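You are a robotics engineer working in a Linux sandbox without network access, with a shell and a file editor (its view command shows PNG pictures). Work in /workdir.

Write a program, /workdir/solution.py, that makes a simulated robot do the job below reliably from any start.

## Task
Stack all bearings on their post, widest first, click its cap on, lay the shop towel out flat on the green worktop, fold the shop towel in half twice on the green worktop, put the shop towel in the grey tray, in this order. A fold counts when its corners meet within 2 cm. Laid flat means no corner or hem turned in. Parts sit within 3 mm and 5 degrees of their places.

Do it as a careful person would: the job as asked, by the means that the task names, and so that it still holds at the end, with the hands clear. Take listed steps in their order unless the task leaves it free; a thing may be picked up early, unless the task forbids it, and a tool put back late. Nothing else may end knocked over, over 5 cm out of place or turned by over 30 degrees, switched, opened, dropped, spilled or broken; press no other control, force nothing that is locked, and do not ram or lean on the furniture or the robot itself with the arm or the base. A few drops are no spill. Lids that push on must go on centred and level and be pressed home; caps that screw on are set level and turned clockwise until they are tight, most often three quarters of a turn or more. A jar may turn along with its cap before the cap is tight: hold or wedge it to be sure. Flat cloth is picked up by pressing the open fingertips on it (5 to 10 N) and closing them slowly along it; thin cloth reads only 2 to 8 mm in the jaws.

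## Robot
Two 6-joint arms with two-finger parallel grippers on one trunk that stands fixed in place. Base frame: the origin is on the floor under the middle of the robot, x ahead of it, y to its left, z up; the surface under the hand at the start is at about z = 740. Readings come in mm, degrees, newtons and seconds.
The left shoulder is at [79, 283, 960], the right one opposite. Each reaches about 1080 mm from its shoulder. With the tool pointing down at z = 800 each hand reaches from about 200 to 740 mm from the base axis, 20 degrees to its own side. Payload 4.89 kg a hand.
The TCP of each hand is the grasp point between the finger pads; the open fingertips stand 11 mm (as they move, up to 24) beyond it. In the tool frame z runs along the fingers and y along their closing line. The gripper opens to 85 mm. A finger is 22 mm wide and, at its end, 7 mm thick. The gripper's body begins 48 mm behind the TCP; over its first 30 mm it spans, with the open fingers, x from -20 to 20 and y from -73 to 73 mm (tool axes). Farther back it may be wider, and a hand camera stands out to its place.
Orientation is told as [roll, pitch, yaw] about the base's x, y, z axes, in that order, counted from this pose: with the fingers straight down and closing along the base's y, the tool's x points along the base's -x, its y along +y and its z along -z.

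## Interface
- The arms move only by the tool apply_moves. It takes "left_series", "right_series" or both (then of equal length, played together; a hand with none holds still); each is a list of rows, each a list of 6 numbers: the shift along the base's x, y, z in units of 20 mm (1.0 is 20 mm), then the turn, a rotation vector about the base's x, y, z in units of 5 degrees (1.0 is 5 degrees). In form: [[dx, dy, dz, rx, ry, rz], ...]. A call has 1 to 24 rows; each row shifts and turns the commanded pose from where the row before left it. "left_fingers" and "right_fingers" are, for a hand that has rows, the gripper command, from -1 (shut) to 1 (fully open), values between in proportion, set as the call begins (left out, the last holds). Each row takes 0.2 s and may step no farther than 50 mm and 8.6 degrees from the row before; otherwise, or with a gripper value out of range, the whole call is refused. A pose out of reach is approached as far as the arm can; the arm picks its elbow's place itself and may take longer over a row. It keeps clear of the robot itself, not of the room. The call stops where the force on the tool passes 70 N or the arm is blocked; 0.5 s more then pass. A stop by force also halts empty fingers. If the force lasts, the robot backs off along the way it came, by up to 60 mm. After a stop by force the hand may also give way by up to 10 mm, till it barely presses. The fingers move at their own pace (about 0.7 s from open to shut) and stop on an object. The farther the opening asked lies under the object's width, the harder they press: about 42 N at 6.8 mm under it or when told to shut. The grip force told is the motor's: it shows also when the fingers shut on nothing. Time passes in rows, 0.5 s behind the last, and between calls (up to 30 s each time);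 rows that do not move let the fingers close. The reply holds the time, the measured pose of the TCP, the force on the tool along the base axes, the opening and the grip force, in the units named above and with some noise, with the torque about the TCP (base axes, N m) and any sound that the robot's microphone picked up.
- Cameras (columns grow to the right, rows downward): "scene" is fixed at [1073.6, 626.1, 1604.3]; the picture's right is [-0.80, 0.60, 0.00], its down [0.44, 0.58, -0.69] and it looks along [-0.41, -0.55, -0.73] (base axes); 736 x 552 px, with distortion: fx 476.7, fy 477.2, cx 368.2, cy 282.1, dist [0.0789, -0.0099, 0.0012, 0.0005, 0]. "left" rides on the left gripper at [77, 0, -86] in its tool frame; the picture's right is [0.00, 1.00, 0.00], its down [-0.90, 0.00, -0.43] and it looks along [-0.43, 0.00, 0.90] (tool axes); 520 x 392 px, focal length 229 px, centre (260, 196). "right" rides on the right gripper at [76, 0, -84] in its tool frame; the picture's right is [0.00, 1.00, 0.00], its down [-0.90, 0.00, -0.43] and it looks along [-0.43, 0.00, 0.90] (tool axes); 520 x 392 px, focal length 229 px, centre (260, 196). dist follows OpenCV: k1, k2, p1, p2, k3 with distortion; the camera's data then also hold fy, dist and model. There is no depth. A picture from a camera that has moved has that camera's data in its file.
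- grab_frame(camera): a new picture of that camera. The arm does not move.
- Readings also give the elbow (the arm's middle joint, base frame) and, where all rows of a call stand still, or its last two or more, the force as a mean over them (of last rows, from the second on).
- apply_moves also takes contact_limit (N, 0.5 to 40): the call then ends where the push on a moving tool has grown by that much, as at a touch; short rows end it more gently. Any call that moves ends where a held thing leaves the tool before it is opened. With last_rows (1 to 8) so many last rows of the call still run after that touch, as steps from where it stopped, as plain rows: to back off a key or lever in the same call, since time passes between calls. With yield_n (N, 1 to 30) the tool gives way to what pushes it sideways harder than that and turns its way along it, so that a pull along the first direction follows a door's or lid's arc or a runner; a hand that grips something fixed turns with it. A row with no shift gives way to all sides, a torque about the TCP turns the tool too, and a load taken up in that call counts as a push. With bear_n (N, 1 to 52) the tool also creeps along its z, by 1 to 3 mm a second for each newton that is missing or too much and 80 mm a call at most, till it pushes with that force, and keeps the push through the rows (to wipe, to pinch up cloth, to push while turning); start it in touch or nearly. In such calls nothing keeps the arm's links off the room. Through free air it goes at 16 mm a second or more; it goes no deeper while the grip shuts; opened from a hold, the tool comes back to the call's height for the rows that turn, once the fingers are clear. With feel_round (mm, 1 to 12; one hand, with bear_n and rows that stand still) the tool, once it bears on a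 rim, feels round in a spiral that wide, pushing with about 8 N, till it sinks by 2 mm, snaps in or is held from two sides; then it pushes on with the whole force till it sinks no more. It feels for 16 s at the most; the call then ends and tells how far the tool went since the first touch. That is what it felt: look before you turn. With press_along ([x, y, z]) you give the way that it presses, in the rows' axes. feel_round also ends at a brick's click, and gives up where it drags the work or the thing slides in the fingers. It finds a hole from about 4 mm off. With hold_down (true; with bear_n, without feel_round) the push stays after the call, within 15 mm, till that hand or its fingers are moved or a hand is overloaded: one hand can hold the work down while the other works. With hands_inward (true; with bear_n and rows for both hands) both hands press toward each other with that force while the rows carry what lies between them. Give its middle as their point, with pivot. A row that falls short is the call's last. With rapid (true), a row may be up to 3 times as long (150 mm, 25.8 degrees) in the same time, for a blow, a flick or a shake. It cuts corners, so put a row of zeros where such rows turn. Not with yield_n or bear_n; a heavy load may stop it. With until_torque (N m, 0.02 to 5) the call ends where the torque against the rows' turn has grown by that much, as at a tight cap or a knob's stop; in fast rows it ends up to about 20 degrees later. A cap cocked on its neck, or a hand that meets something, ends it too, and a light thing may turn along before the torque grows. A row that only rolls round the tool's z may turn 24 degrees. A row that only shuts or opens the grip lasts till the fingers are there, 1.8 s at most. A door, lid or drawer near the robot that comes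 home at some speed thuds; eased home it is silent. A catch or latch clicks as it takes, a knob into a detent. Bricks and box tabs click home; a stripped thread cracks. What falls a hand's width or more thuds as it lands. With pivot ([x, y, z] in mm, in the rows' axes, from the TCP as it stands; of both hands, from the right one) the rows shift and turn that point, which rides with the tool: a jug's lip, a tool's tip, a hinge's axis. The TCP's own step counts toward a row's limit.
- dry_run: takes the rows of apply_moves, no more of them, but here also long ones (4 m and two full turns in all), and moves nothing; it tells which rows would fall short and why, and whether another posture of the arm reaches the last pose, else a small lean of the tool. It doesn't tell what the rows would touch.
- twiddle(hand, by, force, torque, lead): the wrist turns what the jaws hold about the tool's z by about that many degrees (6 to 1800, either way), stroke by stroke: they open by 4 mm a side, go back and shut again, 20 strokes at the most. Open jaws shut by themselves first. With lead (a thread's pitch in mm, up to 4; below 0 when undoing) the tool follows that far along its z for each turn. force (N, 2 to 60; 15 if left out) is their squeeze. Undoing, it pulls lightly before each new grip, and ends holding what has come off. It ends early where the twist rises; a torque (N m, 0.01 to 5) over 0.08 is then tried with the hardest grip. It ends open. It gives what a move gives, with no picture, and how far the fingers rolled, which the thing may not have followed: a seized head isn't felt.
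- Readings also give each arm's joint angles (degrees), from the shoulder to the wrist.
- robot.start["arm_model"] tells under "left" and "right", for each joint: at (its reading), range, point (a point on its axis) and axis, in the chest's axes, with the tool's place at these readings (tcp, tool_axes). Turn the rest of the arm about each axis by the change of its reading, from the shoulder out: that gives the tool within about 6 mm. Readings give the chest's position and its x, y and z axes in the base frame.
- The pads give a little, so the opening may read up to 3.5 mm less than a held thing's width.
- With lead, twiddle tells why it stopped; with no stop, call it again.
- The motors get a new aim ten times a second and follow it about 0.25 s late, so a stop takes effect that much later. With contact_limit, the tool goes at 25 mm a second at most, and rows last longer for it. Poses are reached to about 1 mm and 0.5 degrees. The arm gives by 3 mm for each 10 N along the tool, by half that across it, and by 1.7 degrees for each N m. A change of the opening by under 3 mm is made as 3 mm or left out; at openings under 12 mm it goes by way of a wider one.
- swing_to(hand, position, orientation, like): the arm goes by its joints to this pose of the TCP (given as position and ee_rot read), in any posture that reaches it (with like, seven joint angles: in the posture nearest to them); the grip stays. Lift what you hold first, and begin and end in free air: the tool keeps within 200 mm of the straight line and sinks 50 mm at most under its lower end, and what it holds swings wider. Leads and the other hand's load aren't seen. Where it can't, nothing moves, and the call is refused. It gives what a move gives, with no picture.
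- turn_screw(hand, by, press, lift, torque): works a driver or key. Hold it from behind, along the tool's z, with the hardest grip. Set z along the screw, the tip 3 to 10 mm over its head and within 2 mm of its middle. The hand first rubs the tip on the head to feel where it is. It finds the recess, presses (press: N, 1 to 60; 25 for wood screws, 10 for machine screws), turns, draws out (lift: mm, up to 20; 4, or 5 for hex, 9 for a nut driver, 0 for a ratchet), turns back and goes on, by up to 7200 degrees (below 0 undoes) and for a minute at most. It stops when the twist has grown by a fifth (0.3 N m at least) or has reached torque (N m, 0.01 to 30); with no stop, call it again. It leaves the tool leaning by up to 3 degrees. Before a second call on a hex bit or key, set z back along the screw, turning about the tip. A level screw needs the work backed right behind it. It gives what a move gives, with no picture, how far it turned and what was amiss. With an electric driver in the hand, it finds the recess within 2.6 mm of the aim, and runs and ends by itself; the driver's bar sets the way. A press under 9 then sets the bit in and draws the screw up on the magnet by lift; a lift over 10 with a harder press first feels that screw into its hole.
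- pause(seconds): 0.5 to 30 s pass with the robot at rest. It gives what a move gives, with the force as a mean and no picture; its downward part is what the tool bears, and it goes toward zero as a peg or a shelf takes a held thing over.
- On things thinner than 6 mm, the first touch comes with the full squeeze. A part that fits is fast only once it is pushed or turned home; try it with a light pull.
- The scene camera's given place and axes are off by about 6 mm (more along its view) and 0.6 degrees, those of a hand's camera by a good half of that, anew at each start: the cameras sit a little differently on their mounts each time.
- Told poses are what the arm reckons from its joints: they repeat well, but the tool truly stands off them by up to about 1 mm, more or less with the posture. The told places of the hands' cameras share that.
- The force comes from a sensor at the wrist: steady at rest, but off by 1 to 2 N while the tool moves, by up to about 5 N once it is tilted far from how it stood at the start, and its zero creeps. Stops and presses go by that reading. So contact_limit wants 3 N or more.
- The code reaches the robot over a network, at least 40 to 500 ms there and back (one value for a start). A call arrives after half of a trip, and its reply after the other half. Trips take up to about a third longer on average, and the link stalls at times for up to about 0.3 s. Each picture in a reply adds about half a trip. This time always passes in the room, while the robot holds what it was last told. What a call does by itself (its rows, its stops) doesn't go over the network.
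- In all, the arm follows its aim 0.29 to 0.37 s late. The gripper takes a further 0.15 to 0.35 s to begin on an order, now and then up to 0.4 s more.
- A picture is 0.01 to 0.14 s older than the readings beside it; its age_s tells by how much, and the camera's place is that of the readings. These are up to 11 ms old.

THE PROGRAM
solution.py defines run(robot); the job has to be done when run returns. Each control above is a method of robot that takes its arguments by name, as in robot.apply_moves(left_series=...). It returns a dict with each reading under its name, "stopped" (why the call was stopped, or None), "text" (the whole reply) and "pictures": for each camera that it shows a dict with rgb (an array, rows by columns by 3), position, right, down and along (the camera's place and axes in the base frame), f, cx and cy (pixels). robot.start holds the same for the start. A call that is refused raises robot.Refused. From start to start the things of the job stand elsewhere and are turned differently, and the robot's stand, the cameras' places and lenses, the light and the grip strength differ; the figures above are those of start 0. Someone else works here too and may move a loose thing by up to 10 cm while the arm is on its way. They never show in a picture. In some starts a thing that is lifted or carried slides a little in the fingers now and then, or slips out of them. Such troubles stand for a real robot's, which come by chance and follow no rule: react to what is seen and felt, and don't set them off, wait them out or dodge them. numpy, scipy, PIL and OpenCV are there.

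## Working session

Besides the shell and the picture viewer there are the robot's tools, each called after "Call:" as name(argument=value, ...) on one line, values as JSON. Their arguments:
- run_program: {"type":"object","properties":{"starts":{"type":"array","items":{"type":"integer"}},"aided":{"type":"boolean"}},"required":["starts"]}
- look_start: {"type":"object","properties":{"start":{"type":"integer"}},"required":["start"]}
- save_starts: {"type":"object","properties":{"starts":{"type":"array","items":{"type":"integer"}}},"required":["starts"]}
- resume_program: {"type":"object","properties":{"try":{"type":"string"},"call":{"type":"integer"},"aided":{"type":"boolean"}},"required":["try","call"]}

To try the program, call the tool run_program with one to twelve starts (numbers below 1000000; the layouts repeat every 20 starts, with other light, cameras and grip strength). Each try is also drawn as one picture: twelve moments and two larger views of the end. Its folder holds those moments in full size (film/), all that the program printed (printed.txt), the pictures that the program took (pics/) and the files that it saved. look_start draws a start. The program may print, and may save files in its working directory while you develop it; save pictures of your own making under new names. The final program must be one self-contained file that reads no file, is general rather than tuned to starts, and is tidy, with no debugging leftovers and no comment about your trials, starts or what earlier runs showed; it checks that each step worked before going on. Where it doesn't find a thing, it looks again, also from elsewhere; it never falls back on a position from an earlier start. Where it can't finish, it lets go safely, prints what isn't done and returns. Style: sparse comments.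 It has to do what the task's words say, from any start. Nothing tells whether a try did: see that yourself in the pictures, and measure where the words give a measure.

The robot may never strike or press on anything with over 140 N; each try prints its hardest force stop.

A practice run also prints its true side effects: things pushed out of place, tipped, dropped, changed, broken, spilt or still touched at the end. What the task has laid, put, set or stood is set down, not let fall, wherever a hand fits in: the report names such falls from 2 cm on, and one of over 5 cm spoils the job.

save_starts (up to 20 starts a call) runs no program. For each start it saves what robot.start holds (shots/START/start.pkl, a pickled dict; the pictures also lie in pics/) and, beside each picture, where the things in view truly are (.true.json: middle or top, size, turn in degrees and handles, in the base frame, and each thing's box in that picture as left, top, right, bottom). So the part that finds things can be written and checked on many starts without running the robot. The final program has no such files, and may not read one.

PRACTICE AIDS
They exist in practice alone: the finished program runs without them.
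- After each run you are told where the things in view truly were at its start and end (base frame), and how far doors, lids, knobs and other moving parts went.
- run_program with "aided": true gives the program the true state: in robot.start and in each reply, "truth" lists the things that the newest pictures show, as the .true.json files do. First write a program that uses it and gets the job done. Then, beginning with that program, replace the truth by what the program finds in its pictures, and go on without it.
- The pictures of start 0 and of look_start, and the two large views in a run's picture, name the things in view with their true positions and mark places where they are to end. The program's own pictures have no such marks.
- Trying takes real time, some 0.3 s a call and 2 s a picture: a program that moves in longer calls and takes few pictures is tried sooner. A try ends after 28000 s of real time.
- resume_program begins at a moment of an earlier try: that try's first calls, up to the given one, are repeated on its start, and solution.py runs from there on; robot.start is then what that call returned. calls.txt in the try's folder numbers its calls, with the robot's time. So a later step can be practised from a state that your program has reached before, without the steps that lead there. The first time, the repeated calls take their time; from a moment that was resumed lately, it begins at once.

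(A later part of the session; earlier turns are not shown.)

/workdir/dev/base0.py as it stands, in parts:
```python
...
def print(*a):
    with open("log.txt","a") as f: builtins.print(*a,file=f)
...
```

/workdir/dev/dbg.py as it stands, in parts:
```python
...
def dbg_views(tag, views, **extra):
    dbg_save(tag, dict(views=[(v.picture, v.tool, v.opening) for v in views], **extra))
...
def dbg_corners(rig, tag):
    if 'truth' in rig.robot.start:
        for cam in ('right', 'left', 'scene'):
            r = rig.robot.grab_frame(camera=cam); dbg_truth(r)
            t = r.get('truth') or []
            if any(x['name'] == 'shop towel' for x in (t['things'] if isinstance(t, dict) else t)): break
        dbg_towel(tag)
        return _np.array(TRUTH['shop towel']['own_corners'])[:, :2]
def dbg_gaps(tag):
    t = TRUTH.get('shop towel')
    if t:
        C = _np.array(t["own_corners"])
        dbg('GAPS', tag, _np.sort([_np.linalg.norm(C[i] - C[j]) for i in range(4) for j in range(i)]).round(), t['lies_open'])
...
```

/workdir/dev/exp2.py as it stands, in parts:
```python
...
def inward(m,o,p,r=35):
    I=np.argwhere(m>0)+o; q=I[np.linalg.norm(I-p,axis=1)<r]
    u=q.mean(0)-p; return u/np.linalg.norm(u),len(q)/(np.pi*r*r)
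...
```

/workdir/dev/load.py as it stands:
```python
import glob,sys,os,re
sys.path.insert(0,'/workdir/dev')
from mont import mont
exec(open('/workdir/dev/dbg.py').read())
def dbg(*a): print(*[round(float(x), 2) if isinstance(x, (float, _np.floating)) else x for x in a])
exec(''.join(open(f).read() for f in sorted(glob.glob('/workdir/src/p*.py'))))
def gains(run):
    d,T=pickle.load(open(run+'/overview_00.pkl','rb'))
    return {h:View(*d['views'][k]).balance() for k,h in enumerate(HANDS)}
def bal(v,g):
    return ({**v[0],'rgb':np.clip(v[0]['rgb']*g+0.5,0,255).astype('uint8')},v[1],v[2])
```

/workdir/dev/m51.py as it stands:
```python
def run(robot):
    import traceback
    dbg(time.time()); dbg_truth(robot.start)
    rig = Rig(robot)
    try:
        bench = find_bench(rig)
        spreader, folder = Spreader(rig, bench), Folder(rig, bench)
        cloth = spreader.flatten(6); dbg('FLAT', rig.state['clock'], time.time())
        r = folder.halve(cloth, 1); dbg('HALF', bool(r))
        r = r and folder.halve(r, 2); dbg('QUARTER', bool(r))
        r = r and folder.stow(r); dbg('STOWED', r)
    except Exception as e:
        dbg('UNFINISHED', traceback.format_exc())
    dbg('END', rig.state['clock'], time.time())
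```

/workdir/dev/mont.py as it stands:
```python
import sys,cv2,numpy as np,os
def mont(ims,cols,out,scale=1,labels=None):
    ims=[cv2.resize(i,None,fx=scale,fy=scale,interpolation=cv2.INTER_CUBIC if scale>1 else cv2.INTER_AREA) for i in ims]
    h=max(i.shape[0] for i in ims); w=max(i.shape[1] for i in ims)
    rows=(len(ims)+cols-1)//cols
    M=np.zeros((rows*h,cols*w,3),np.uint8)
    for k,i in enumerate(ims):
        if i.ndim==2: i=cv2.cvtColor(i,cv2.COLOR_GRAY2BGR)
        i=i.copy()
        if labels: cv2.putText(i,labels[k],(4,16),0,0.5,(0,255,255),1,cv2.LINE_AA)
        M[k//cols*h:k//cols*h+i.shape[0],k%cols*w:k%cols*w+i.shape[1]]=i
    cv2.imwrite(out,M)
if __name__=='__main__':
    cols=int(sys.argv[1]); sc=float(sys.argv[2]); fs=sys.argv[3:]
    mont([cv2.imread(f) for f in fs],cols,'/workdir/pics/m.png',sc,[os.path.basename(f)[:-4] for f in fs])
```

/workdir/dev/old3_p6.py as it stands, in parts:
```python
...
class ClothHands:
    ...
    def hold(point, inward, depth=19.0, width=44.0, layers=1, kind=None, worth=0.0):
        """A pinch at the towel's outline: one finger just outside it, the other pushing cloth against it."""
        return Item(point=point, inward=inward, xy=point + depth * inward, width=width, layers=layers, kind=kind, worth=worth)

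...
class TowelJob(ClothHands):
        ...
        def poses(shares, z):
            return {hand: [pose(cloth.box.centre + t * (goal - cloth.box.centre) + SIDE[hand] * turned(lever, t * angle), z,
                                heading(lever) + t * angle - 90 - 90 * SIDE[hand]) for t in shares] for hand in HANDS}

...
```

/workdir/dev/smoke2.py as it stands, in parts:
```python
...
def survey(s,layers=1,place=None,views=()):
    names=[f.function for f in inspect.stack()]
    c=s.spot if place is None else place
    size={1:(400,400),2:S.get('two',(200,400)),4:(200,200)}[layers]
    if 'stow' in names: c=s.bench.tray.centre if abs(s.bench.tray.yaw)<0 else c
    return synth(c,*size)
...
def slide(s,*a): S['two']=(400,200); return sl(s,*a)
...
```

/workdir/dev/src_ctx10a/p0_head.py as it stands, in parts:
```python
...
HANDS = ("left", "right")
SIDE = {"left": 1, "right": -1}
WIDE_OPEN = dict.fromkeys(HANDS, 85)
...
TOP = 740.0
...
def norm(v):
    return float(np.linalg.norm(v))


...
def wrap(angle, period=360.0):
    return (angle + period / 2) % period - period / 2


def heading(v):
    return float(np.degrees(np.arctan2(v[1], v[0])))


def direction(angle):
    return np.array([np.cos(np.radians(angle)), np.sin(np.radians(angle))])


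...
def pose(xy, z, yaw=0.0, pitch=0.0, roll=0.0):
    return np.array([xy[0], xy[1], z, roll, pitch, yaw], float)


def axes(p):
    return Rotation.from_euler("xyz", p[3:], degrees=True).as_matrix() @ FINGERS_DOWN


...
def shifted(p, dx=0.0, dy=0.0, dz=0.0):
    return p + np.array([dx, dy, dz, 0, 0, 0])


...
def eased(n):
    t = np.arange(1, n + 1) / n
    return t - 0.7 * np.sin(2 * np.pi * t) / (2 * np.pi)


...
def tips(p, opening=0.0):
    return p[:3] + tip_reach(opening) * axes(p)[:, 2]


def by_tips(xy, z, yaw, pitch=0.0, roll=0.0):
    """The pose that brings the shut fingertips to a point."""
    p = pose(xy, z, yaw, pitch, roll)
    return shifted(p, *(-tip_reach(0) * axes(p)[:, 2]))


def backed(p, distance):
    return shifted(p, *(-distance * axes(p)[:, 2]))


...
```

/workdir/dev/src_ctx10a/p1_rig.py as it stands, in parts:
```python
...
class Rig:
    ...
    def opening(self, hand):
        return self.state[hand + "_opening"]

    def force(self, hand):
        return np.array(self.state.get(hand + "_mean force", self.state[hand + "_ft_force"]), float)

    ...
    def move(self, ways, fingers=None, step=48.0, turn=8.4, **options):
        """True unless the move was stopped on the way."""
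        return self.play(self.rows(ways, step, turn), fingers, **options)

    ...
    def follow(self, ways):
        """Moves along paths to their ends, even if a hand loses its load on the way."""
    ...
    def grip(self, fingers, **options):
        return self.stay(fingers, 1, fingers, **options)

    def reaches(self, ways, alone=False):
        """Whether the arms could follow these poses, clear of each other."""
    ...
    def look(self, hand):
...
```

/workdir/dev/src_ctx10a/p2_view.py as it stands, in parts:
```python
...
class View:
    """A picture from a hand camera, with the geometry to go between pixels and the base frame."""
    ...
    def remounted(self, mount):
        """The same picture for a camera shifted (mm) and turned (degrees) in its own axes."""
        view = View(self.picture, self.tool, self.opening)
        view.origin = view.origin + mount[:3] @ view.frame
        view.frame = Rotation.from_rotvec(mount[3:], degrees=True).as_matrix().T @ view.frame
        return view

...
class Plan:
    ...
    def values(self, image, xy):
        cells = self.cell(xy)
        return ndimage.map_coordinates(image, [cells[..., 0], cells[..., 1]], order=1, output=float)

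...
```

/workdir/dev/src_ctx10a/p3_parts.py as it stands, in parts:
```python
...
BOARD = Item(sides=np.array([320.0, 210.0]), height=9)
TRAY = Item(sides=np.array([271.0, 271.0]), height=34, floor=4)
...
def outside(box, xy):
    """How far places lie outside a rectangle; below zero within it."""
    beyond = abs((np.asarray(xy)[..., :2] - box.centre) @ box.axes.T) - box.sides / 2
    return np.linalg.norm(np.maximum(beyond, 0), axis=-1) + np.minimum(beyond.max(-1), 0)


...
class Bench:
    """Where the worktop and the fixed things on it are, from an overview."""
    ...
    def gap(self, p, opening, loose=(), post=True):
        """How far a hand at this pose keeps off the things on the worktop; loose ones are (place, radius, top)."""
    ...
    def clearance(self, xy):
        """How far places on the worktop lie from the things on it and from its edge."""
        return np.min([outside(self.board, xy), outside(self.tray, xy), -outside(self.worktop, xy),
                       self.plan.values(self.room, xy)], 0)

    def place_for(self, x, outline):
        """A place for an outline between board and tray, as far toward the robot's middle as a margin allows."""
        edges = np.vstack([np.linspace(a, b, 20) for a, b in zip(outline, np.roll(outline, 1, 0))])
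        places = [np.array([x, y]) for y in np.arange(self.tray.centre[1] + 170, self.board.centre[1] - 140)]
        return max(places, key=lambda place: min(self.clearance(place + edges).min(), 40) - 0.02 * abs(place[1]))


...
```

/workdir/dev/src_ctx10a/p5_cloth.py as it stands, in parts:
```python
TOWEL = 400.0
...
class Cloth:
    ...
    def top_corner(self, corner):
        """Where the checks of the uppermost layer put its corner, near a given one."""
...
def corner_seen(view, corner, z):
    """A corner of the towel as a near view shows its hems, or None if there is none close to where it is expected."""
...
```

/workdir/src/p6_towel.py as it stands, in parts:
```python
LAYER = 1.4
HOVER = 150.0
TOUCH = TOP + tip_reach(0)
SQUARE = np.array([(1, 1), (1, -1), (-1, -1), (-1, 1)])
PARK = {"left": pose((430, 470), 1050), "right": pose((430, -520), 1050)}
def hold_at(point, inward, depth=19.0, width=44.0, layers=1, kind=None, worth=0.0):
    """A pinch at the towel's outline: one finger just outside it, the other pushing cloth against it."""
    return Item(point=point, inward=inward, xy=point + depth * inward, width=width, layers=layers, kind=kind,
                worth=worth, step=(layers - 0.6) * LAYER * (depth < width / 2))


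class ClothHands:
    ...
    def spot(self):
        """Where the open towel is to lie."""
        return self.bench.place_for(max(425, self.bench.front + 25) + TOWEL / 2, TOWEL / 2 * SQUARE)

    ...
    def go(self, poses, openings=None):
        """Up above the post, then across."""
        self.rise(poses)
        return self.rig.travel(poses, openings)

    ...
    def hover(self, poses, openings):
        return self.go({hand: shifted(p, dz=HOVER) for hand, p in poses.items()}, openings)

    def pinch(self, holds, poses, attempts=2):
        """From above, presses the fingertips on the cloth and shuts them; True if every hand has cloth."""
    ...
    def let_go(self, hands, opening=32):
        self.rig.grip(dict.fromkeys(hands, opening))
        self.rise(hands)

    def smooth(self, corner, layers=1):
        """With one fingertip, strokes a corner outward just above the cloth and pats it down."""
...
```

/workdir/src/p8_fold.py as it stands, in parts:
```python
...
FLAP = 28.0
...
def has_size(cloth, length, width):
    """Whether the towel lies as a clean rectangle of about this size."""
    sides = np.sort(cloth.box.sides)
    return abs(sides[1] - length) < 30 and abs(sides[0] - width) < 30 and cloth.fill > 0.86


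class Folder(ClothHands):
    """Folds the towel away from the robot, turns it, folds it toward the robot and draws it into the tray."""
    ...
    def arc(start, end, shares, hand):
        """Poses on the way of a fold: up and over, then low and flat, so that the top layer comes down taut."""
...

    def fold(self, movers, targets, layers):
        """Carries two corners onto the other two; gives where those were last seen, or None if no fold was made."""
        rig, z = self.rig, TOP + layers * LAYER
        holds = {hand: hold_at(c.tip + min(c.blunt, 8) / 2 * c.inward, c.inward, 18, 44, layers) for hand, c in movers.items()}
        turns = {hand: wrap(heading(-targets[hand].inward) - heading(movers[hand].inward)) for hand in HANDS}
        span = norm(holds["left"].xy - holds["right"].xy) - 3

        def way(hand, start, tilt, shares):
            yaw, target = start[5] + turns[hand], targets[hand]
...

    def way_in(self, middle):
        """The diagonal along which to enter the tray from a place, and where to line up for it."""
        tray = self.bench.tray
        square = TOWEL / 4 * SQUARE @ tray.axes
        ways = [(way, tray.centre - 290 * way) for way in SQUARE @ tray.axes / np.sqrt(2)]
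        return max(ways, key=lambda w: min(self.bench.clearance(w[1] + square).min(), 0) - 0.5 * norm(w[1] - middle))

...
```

```bash
cd /workdir && cat > dev/t_gap.py <<'E'
exec(open('/workdir/dev/load.py').read())
import sys
def dbg(*a): pass
for R in sys.argv[1:]:
    d,T=pickle.load(open(R+'/overview_00.pkl','rb'))
    g=gains(R)
    V=[View(*v).remounted(d['mount'][HANDS[k%2]]) for k,v in enumerate(d['views'])]
    b=Bench(V); pickle.dump(b,open('/tmp/bench_%s.pkl'%R.split('start')[1],'wb'))
    h=Folder(None,b); s=h.spot
    print(R[-7:],'front',round(b.front),'spot',s,'board',b.board.centre,'tray',b.tray.centre,round(b.tray.yaw),'corner room',b.clearance(s+200*SQUARE),'min',round(b.clearance(np.vstack([np.linspace(s+200*a,s+200*c,20) for a,c in zip(SQUARE,np.roll(SQUARE,1,0))])).min()))
E
python3 dev/t_gap.py runs/029_start{0,1,3,4,5,8,9,10,12,15,16,19}
```

```text
_start0 front 398 spot [ 625.  -152.4] board [607.5 179.6] tray [ 603.6 -551.4] 6 corner room [ 63.5 112.7  27.   27. ] min 27
_start1 front 350 spot [ 625.  -206.4] board [558.1 129.4] tray [ 514.9 -578.4] -3 corner room [111.1 125.5  31.1  30.4] min 30
_start3 front 348 spot [ 625.  -236.3] board [558.   79.2] tray [ 554.8 -618.3] 71 corner room [107.4 138.5  46.5  10.2] min 10
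_start4 front 348 spot [ 625.  -112.8] board [557.4 230.3] tray [ 537.6 -505.8] 80 corner room [114.1 116.4  37.   37.9] min 37
_start5 front 246 spot [ 625.  -107.2] board [457.8 230.4] tray [ 448.7 -506.2] 154 corner room [209.9 131.1  32.5  32.7] min 33
_start8 front 346 spot [ 625.  -155.3] board [557.  180.2] tray [ 556.9 -566.3] 63 corner room [112.5 125.3  78.2  31.1] min 30
_start9 front 248 spot [ 625.  -151.4] board [457.6 180.3] tray [ 474.2 -513.4] 90 corner room [209.  136.5  26.7  26.6] min 26
start10 front 348 spot [ 625.  -149.1] board [558.6 179.9] tray [ 566.6 -521.1] 174 corner room [108.9 121.1  31.2  23.7] min 23
start12 front 248 spot [625. -77.] board [458.1 229.8] tray [ 458.4 -462. ] 30 corner room [206.9 157.5  41.    1.8] min 2
start15 front 298 spot [ 625.  -182.7] board [509.1 130.5] tray [ 523.7 -552.7] 13 corner room [156.1 145.4  52.7   8.2] min 8
start16 front 346 spot [625.  -65.4] board [557.5 280.8] tray [ 587.1 -474.4] 1 corner room [115.2 112.4  79.   41.5] min 41
start19 front 398 spot [ 625.  -148.6] board [607.4 179.8] tray [ 594.6 -513.6] -3 corner room [62.2 95.5 27.  27. ] min 23
```

```bash
cd /workdir && cat > dev/t_spot.py <<'E'
exec(open('/workdir/dev/load.py').read())
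import json
for s in range(20):
    T={}
    for f in glob.glob(f'/workdir/shots/{s}/**/*.true.json',recursive=True):
        j=json.load(open(f)); j=j['things'] if isinstance(j,dict) else j
        for t in j: T[t['name']]=t
    if s==0: print({k:{a:b for a,b in v.items() if a!='box'} for k,v in T.items() if 'tray' in k or 'board' in k or 'top' in k})
    tr=[v for k,v in T.items() if 'tray' in k][0]; wt=[v for k,v in T.items() if 'worktop' in k][0]
    xc,yc=wt['centre'][:2]; a=tr.get('yaw',tr.get('turn',0))
    tray=Item(centre=np.array(tr['centre'][:2]),axes=np.array([direction(a),direction(a+90)]),sides=TRAY.sides)
    board=Item(centre=np.array([xc-189,yc+390]),axes=np.eye(2),sides=BOARD.sides)
    cl=lambda p: np.minimum(outside(tray,p),outside(board,p))
    out=198*SQUARE; edges=np.vstack([np.linspace(a,b,20) for a,b in zip(out,np.roll(out,1,0))])
    res=[]
    for x in (625,645,665,685,705):
        best=max(((min(cl((x,y)+edges).min()+10,cl((x,y)+out[2:]).min()-4),y) for y in np.arange(tray.centre[1]+170,board.centre[1]-140)))
        y=best[1]; reach=max(norm((x+198-60,y+198-420)),norm((x+198-60,y-198+420)))
        res.append('%d: y%4.0f h%3.0f c%3.0f r%3.0f'%(x,y,cl((x,y)+edges).min(),cl((x,y)+out[2:]).min(),reach))
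    if cl((625,float(res[0][6:10]))+out[2:]).min()<30: print(s,int(xc-400),' | '.join(res))
E
python3 dev/t_spot.py
```

```text
{'green worktop': {'name': 'green worktop', 'top': [797.0, -210.0, 740.0], 'size': [1230.0, 788.0], 'yaw': -90.0}, 'grey tray': {'name': 'grey tray', 'top': [603.0, -550.0, 744.0], 'size': [260.0, 260.0], 'yaw': -84.0}, 'bearing board': {'name': 'bearing board', 'centre': [608.0, 180.0, 744.0], 'size': [210.0, 320.0, 9.0], 'yaw': -90.0, 'tilt': 0, 'foot_top_z': [740.0, 749.0]}}Traceback (most recent call last):
  File "/workdir/dev/t_spot.py", line 10, in <module>
    xc,yc=wt['centre'][:2]; a=tr.get('yaw',tr.get('turn',0))
          ~~^^^^^^^^^^
KeyError: 'centre'
```

```bash
cd /workdir && sed -i "s/wt\['centre'\]/wt['top']/; s/tr\['centre'\]/tr['top']/; /if s==0/d" dev/t_spot.py && python3 dev/t_spot.py
```

```text
2 297 625: y -89 h 16 c 16 r824 | 645: y -90 h 17 c 17 r843 | 665: y -92 h 19 c 19 r862 | 685: y -93 h 20 c 20 r881 | 705: y -95 h 21 c 21 r901
3 347 625: y-241 h  4 c 18 r892 | 645: y-242 h  4 c 19 r910 | 665: y-234 h 11 c 11 r923 | 685: y-236 h 13 c 13 r942 | 705: y-240 h 16 c 16 r961
9 247 625: y-151 h 28 c 28 r849 | 645: y-151 h 28 c 28 r867 | 665: y-151 h 28 c 28 r885 | 685: y-151 h 28 c 28 r904 | 705: y-151 h 28 c 28 r922
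10 347 625: y-151 h 21 c 28 r849 | 645: y-148 h 24 c 24 r866 | 665: y-149 h 25 c 25 r885 | 685: y-150 h 26 c 26 r903 | 705: y-151 h 27 c 27 r922Traceback (most recent call last):
  File "/workdir/dev/t_spot.py", line 8, in <module>
    tr=[v for k,v in T.items() if 'tray' in k][0]; wt=[v for k,v in T.items() if 'worktop' in k][0]
                                                      ~~~~~~~~~~~~~~~~~~~~~~~~~~~~~~~~~~~~~~~~~~^^^
IndexError: list index out of range
```

```bash
cd /workdir && python3 - <<'E'
s=open('dev/t_spot.py').read()
s=s.replace("wt=[v for k,v in T.items() if 'worktop' in k][0]","bd=T['bearing board']").replace("xc,yc=wt['top'][:2]","xc,yc=np.array(bd['centre'][:2])+(189,-390)").replace("range(20)","range(11,20)")
open('dev/t_spot.py','w').write(s)
E
python3 dev/t_spot.py
```

```text
11 247 625: y -93 h 20 c 20 r825 | 645: y -94 h 21 c 21 r844 | 665: y -95 h 21 c 21 r863 | 685: y -95 h 22 c 22 r882 | 705: y -96 h 23 c 23 r901
12 247 625: y -87 h -1 c 14 r823 | 645: y -86 h -1 c 13 r841 | 665: y -86 h -2 c 13 r860 | 685: y -81 h  0 c  8 r877 | 705: y -76 h  3 c  3 r894
15 297 625: y-190 h  3 c 17 r867 | 645: y-190 h  3 c 17 r885 | 665: y-190 h  3 c 17 r903 | 685: y-190 h  3 c 17 r920 | 705: y-190 h  3 c 17 r938
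17 247 625: y-187 h -0 c 14 r866 | 645: y-186 h -1 c 13 r883 | 665: y-186 h -2 c 13 r901 | 685: y-186 h -2 c 13 r919 | 705: y-184 h  0 c 11 r936Traceback (most recent call last):
  File "/workdir/dev/t_spot.py", line 8, in <module>
    tr=[v for k,v in T.items() if 'tray' in k][0]; bd=T['bearing board']
                                                      ~^^^^^^^^^^^^^^^^^
KeyError: 'bearing board'
```

```bash
cd /workdir && python3 - <<'E'
p='src/p8_fold.py'; s=open(p).read()
a=s.index("    def fold(self"); b=s.index("    def way_in(")
new='''    def plan(self, movers, targets, layers):
        """How the hands can carry two corners onto the other two, or None."""
        holds = {hand: hold_at(c.tip + min(c.blunt, 8) / 2 * c.inward, c.inward, 18, 44, layers) for hand, c in movers.items()}
        turns = {hand: wrap(heading(-targets[hand].inward) - heading(movers[hand].inward)) for hand in HANDS}
        plan = Item(movers=movers, targets=dict(targets), holds=holds, turns=turns, z=TOP + layers * LAYER,
                    span=norm(holds["left"].xy - holds["right"].xy) - 3)

        def outline(hand, p, tilt):
            return [shifted(p, dz=HOVER), p, *self.way(plan, hand, p, tilt, (0.35, 0.8, 1.0))]

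        def options(hand):
            stances = sorted(self.stances(hand, holds[hand], turns[hand]), key=lambda p: -SIDE[hand] * axes(p)[1, 0])
            for tilt, p in itertools.product((20, 10, 0), stances):
                landing = self.way(plan, hand, p, tilt, np.linspace(0.6, 1, 9))
                if min(self.bench.gap(q, 14) for q in (*landing, backed(landing[-1], 35))) > 3:
                    if self.rig.reaches({hand: outline(hand, p, tilt)}, alone=True):
                        yield p, tilt

        for choice in itertools.product(*(itertools.islice(options(hand), 2) for hand in HANDS)):
            if self.rig.reaches({hand: outline(hand, *option) for hand, option in zip(HANDS, choice)}):
                plan.poses, plan.tilts = (dict(zip(HANDS, column)) for column in zip(*choice))
                dbg("fold", layers, "near" if movers["left"].inward[0] > 0 else "far", [(round(p[5]), tilt) for p, tilt in choice])
                return plan
        dbg("fold", layers, None)
        return None

    def way(self, plan, hand, start, tilt, shares):
        yaw, target = start[5] + plan.turns[hand], plan.targets[hand]
        inset = (norm(plan.targets["left"].tip - plan.targets["right"].tip) - plan.span) / 2
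        end = by_tips(target.tip + (FLAP, inset) @ target.hems, plan.z + 20, yaw, roll=tilt * (direction(yaw + 90) @ target.inward))
        return self.arc(start, end, shares, hand)

    def corners_seen(self, corners, z):
        views = {hand: self.rig.look(hand) for hand in HANDS}
        dbg_views("corners", views.values(), mount=self.rig.mount, corners=corners, z=z)
        seen = {hand: corner_seen(views[hand], corners[hand], z) for hand in HANDS}
        dbg_corners(self.rig, "seen")
        dbg("   seen", *[(corners[h].tip, seen[h] and seen[h].shift, round(corners[h].blunt), tips(self.rig.pose(h)), self.rig.opening(h)) for h in HANDS], self.rig.force("left"))
        return seen

    def fold(self, plan):
        """True if the corners were taken and carried over."""
        rig = self.rig
        if not self.hover(plan.poses, {hand: hold.width for hand, hold in plan.holds.items()}):
            return False
        seen = self.corners_seen(plan.movers, plan.z)
        if not all(corner and norm(corner.tip - plan.movers[hand].tip) < 14 for hand, corner in seen.items()):
            return False
        held = self.pinch(plan.holds, {h: shifted(p, *(seen[h].tip - plan.movers[h].tip)) for h, p in plan.poses.items()}, 1)
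        dbg_views("pinched", [rig.look(hand) for hand in HANDS], mount=rig.mount)
        dbg_corners(rig, "pinched")
        dbg("   tips", *[tips(rig.pose(h)) for h in HANDS], *[rig.opening(h) for h in HANDS], rig.force("left"))
        if not held:
            self.let_go(HANDS, 50)
            return False
        starts = {hand: rig.pose(hand) for hand in HANDS}
        plan.span = norm(tips(starts["left"]) - tips(starts["right"])) - 3
        rig.follow({hand: self.way(plan, hand, starts[hand], plan.tilts[hand], 0.8 * eased(18)) for hand in HANDS})
        drifts = {h: c.shift[0] for h, c in self.corners_seen(plan.targets, plan.z).items() if c and abs(c.shift[0]) < 35}
        for hand, corner in plan.targets.items():
            drift = drifts.get(hand, next(iter(drifts.values()), 8.0))
            plan.targets[hand] = Item(**{**vars(corner), "tip": corner.tip + drift * corner.hems[0]})
        rig.follow({hand: self.way(plan, hand, starts[hand], plan.tilts[hand], 0.8 + 0.2 * eased(7)) for hand in HANDS})
        dbg_views("landed", [rig.look(hand) for hand in HANDS], mount=rig.mount, targets=plan.targets, z=plan.z)
        dbg_corners(rig, "landed")
        dbg("   landed", *[(plan.targets[h].tip, tips(rig.pose(h)), rig.opening(h)) for h in HANDS], rig.force("left"))
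        rig.grip(dict.fromkeys(HANDS, 14))
        away = {hand: backed(rig.pose(hand), 35) for hand in HANDS}
        rig.move(away, step=12)
        rig.move({hand: pose(p, TOUCH + HOVER, p[5]) for hand, p in away.items()}, WIDE_OPEN)
        return True

    def halve(self, cloth, layers):
        """Folds once; gives the towel as it then lies, or None if it did not come out right."""
        rig, width = self.rig, TOWEL / layers
        for _ in range(3):
            if layers == 2:
                goal = self.bench.place_for(self.spot[0], SQUARE * (TOWEL / 2, TOWEL / 4))
                angle = -90 * (cloth.box.sides[1] > cloth.box.sides[0]) - heading(cloth.box.axes[0])
                if abs(angle) > 8 or norm(cloth.box.centre - goal) > 25:
                    self.slide(cloth, goal, angle, layers)
                    cloth = self.survey(layers, goal)
                    dbg_gaps("slid")
            if not has_size(cloth, TOWEL, width):
                return None
            self.go(PARK)
            near, far = self.ends(cloth)
            plan = abs(cloth.box.sides[0] - TOWEL) < 30 and (layers == 1 and self.plan(near, far, layers) or self.plan(far, near, layers))
            if plan and self.fold(plan):
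                away = bool(plan.movers["left"].inward[0] > 0)
                place = cloth.box.centre + (TOWEL / 4 if away else -TOWEL / 4, 0)
                cloth = self.survey(2 * layers, place, [rig.look(hand) for hand in HANDS])
                dbg_gaps(f"fold{layers}")
                if not has_size(cloth, width, TOWEL / 2):
                    return None
                ends = self.ends(cloth)[away]
                dbg("   ends", *[(plan.targets[h].tip, c.tip, cloth.top_corner(c), round(c.blunt)) for h, c in ends.items()])
                self.go(PARK)
                for hand, corner in ends.items():
                    if layers == 1 or hand == "right":
                        self.smooth(corner, 2 * layers)
                self.go({hand: pose(c.tip + (60, 0), TOUCH + HOVER, -45 * SIDE[hand], 10) for hand, c in ends.items() if layers == 1 or hand == "right"}, None)
                rig.grip(WIDE_OPEN)
                cloth = self.survey(2 * layers, place, [rig.look(hand) for hand in (HANDS if layers == 1 else ["right"])])
                dbg_gaps(f"smoothed{layers}")
                dbg("   ends", *[(plan.targets[h].tip, c.tip, cloth.top_corner(c), round(c.blunt)) for h, c in self.ends(cloth)[away].items()])
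                return cloth if has_size(cloth, width, TOWEL / 2) else None
            cloth = self.survey(layers, cloth.box.centre)
        return None

'''
open(p,'w').write(s[:a]+new+s[b:])
E
sed -i 's/flatten(6)/flatten(7)/' dev/m51.py; dev/build.sh dev/m51.py && for s in 1 3 12; do python3 dev/smoke2.py $s; grep -v "TRUE\|GAPS" /tmp/fake/log.txt | grep "^fold\|^slide\|STOW" | cut -c1-150;  grep -A12 UNFIN /tmp/fake/log.txt; done
```

```text
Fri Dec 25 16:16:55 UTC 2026
fold 1 near [(-135, 20), (135, 20)]
slide [ 724.  -207.6] [ 724.  -222.6] [ 625.  -116.6] -90.0 8.0
fold 2 far [(135, 20), (45, 20)]
STOWED True
fold 1 None
fold 1 far [(135, 20), (45, 20)]
slide [ 524.  -235.4] [ 704.  -265.4] [ 625.  -165.4] -90.0 60.02
fold 2 far [(135, 20), (45, 20)]
STOWED True
fold 1 None
fold 1 far [(-45, 10), (45, 20)]
slide [524.  -80.6] [704.  -95.6] [625.  -17.6] -90.0 101.64
fold 2 far [(-45, 20), (45, 20)]
STOWED False
```

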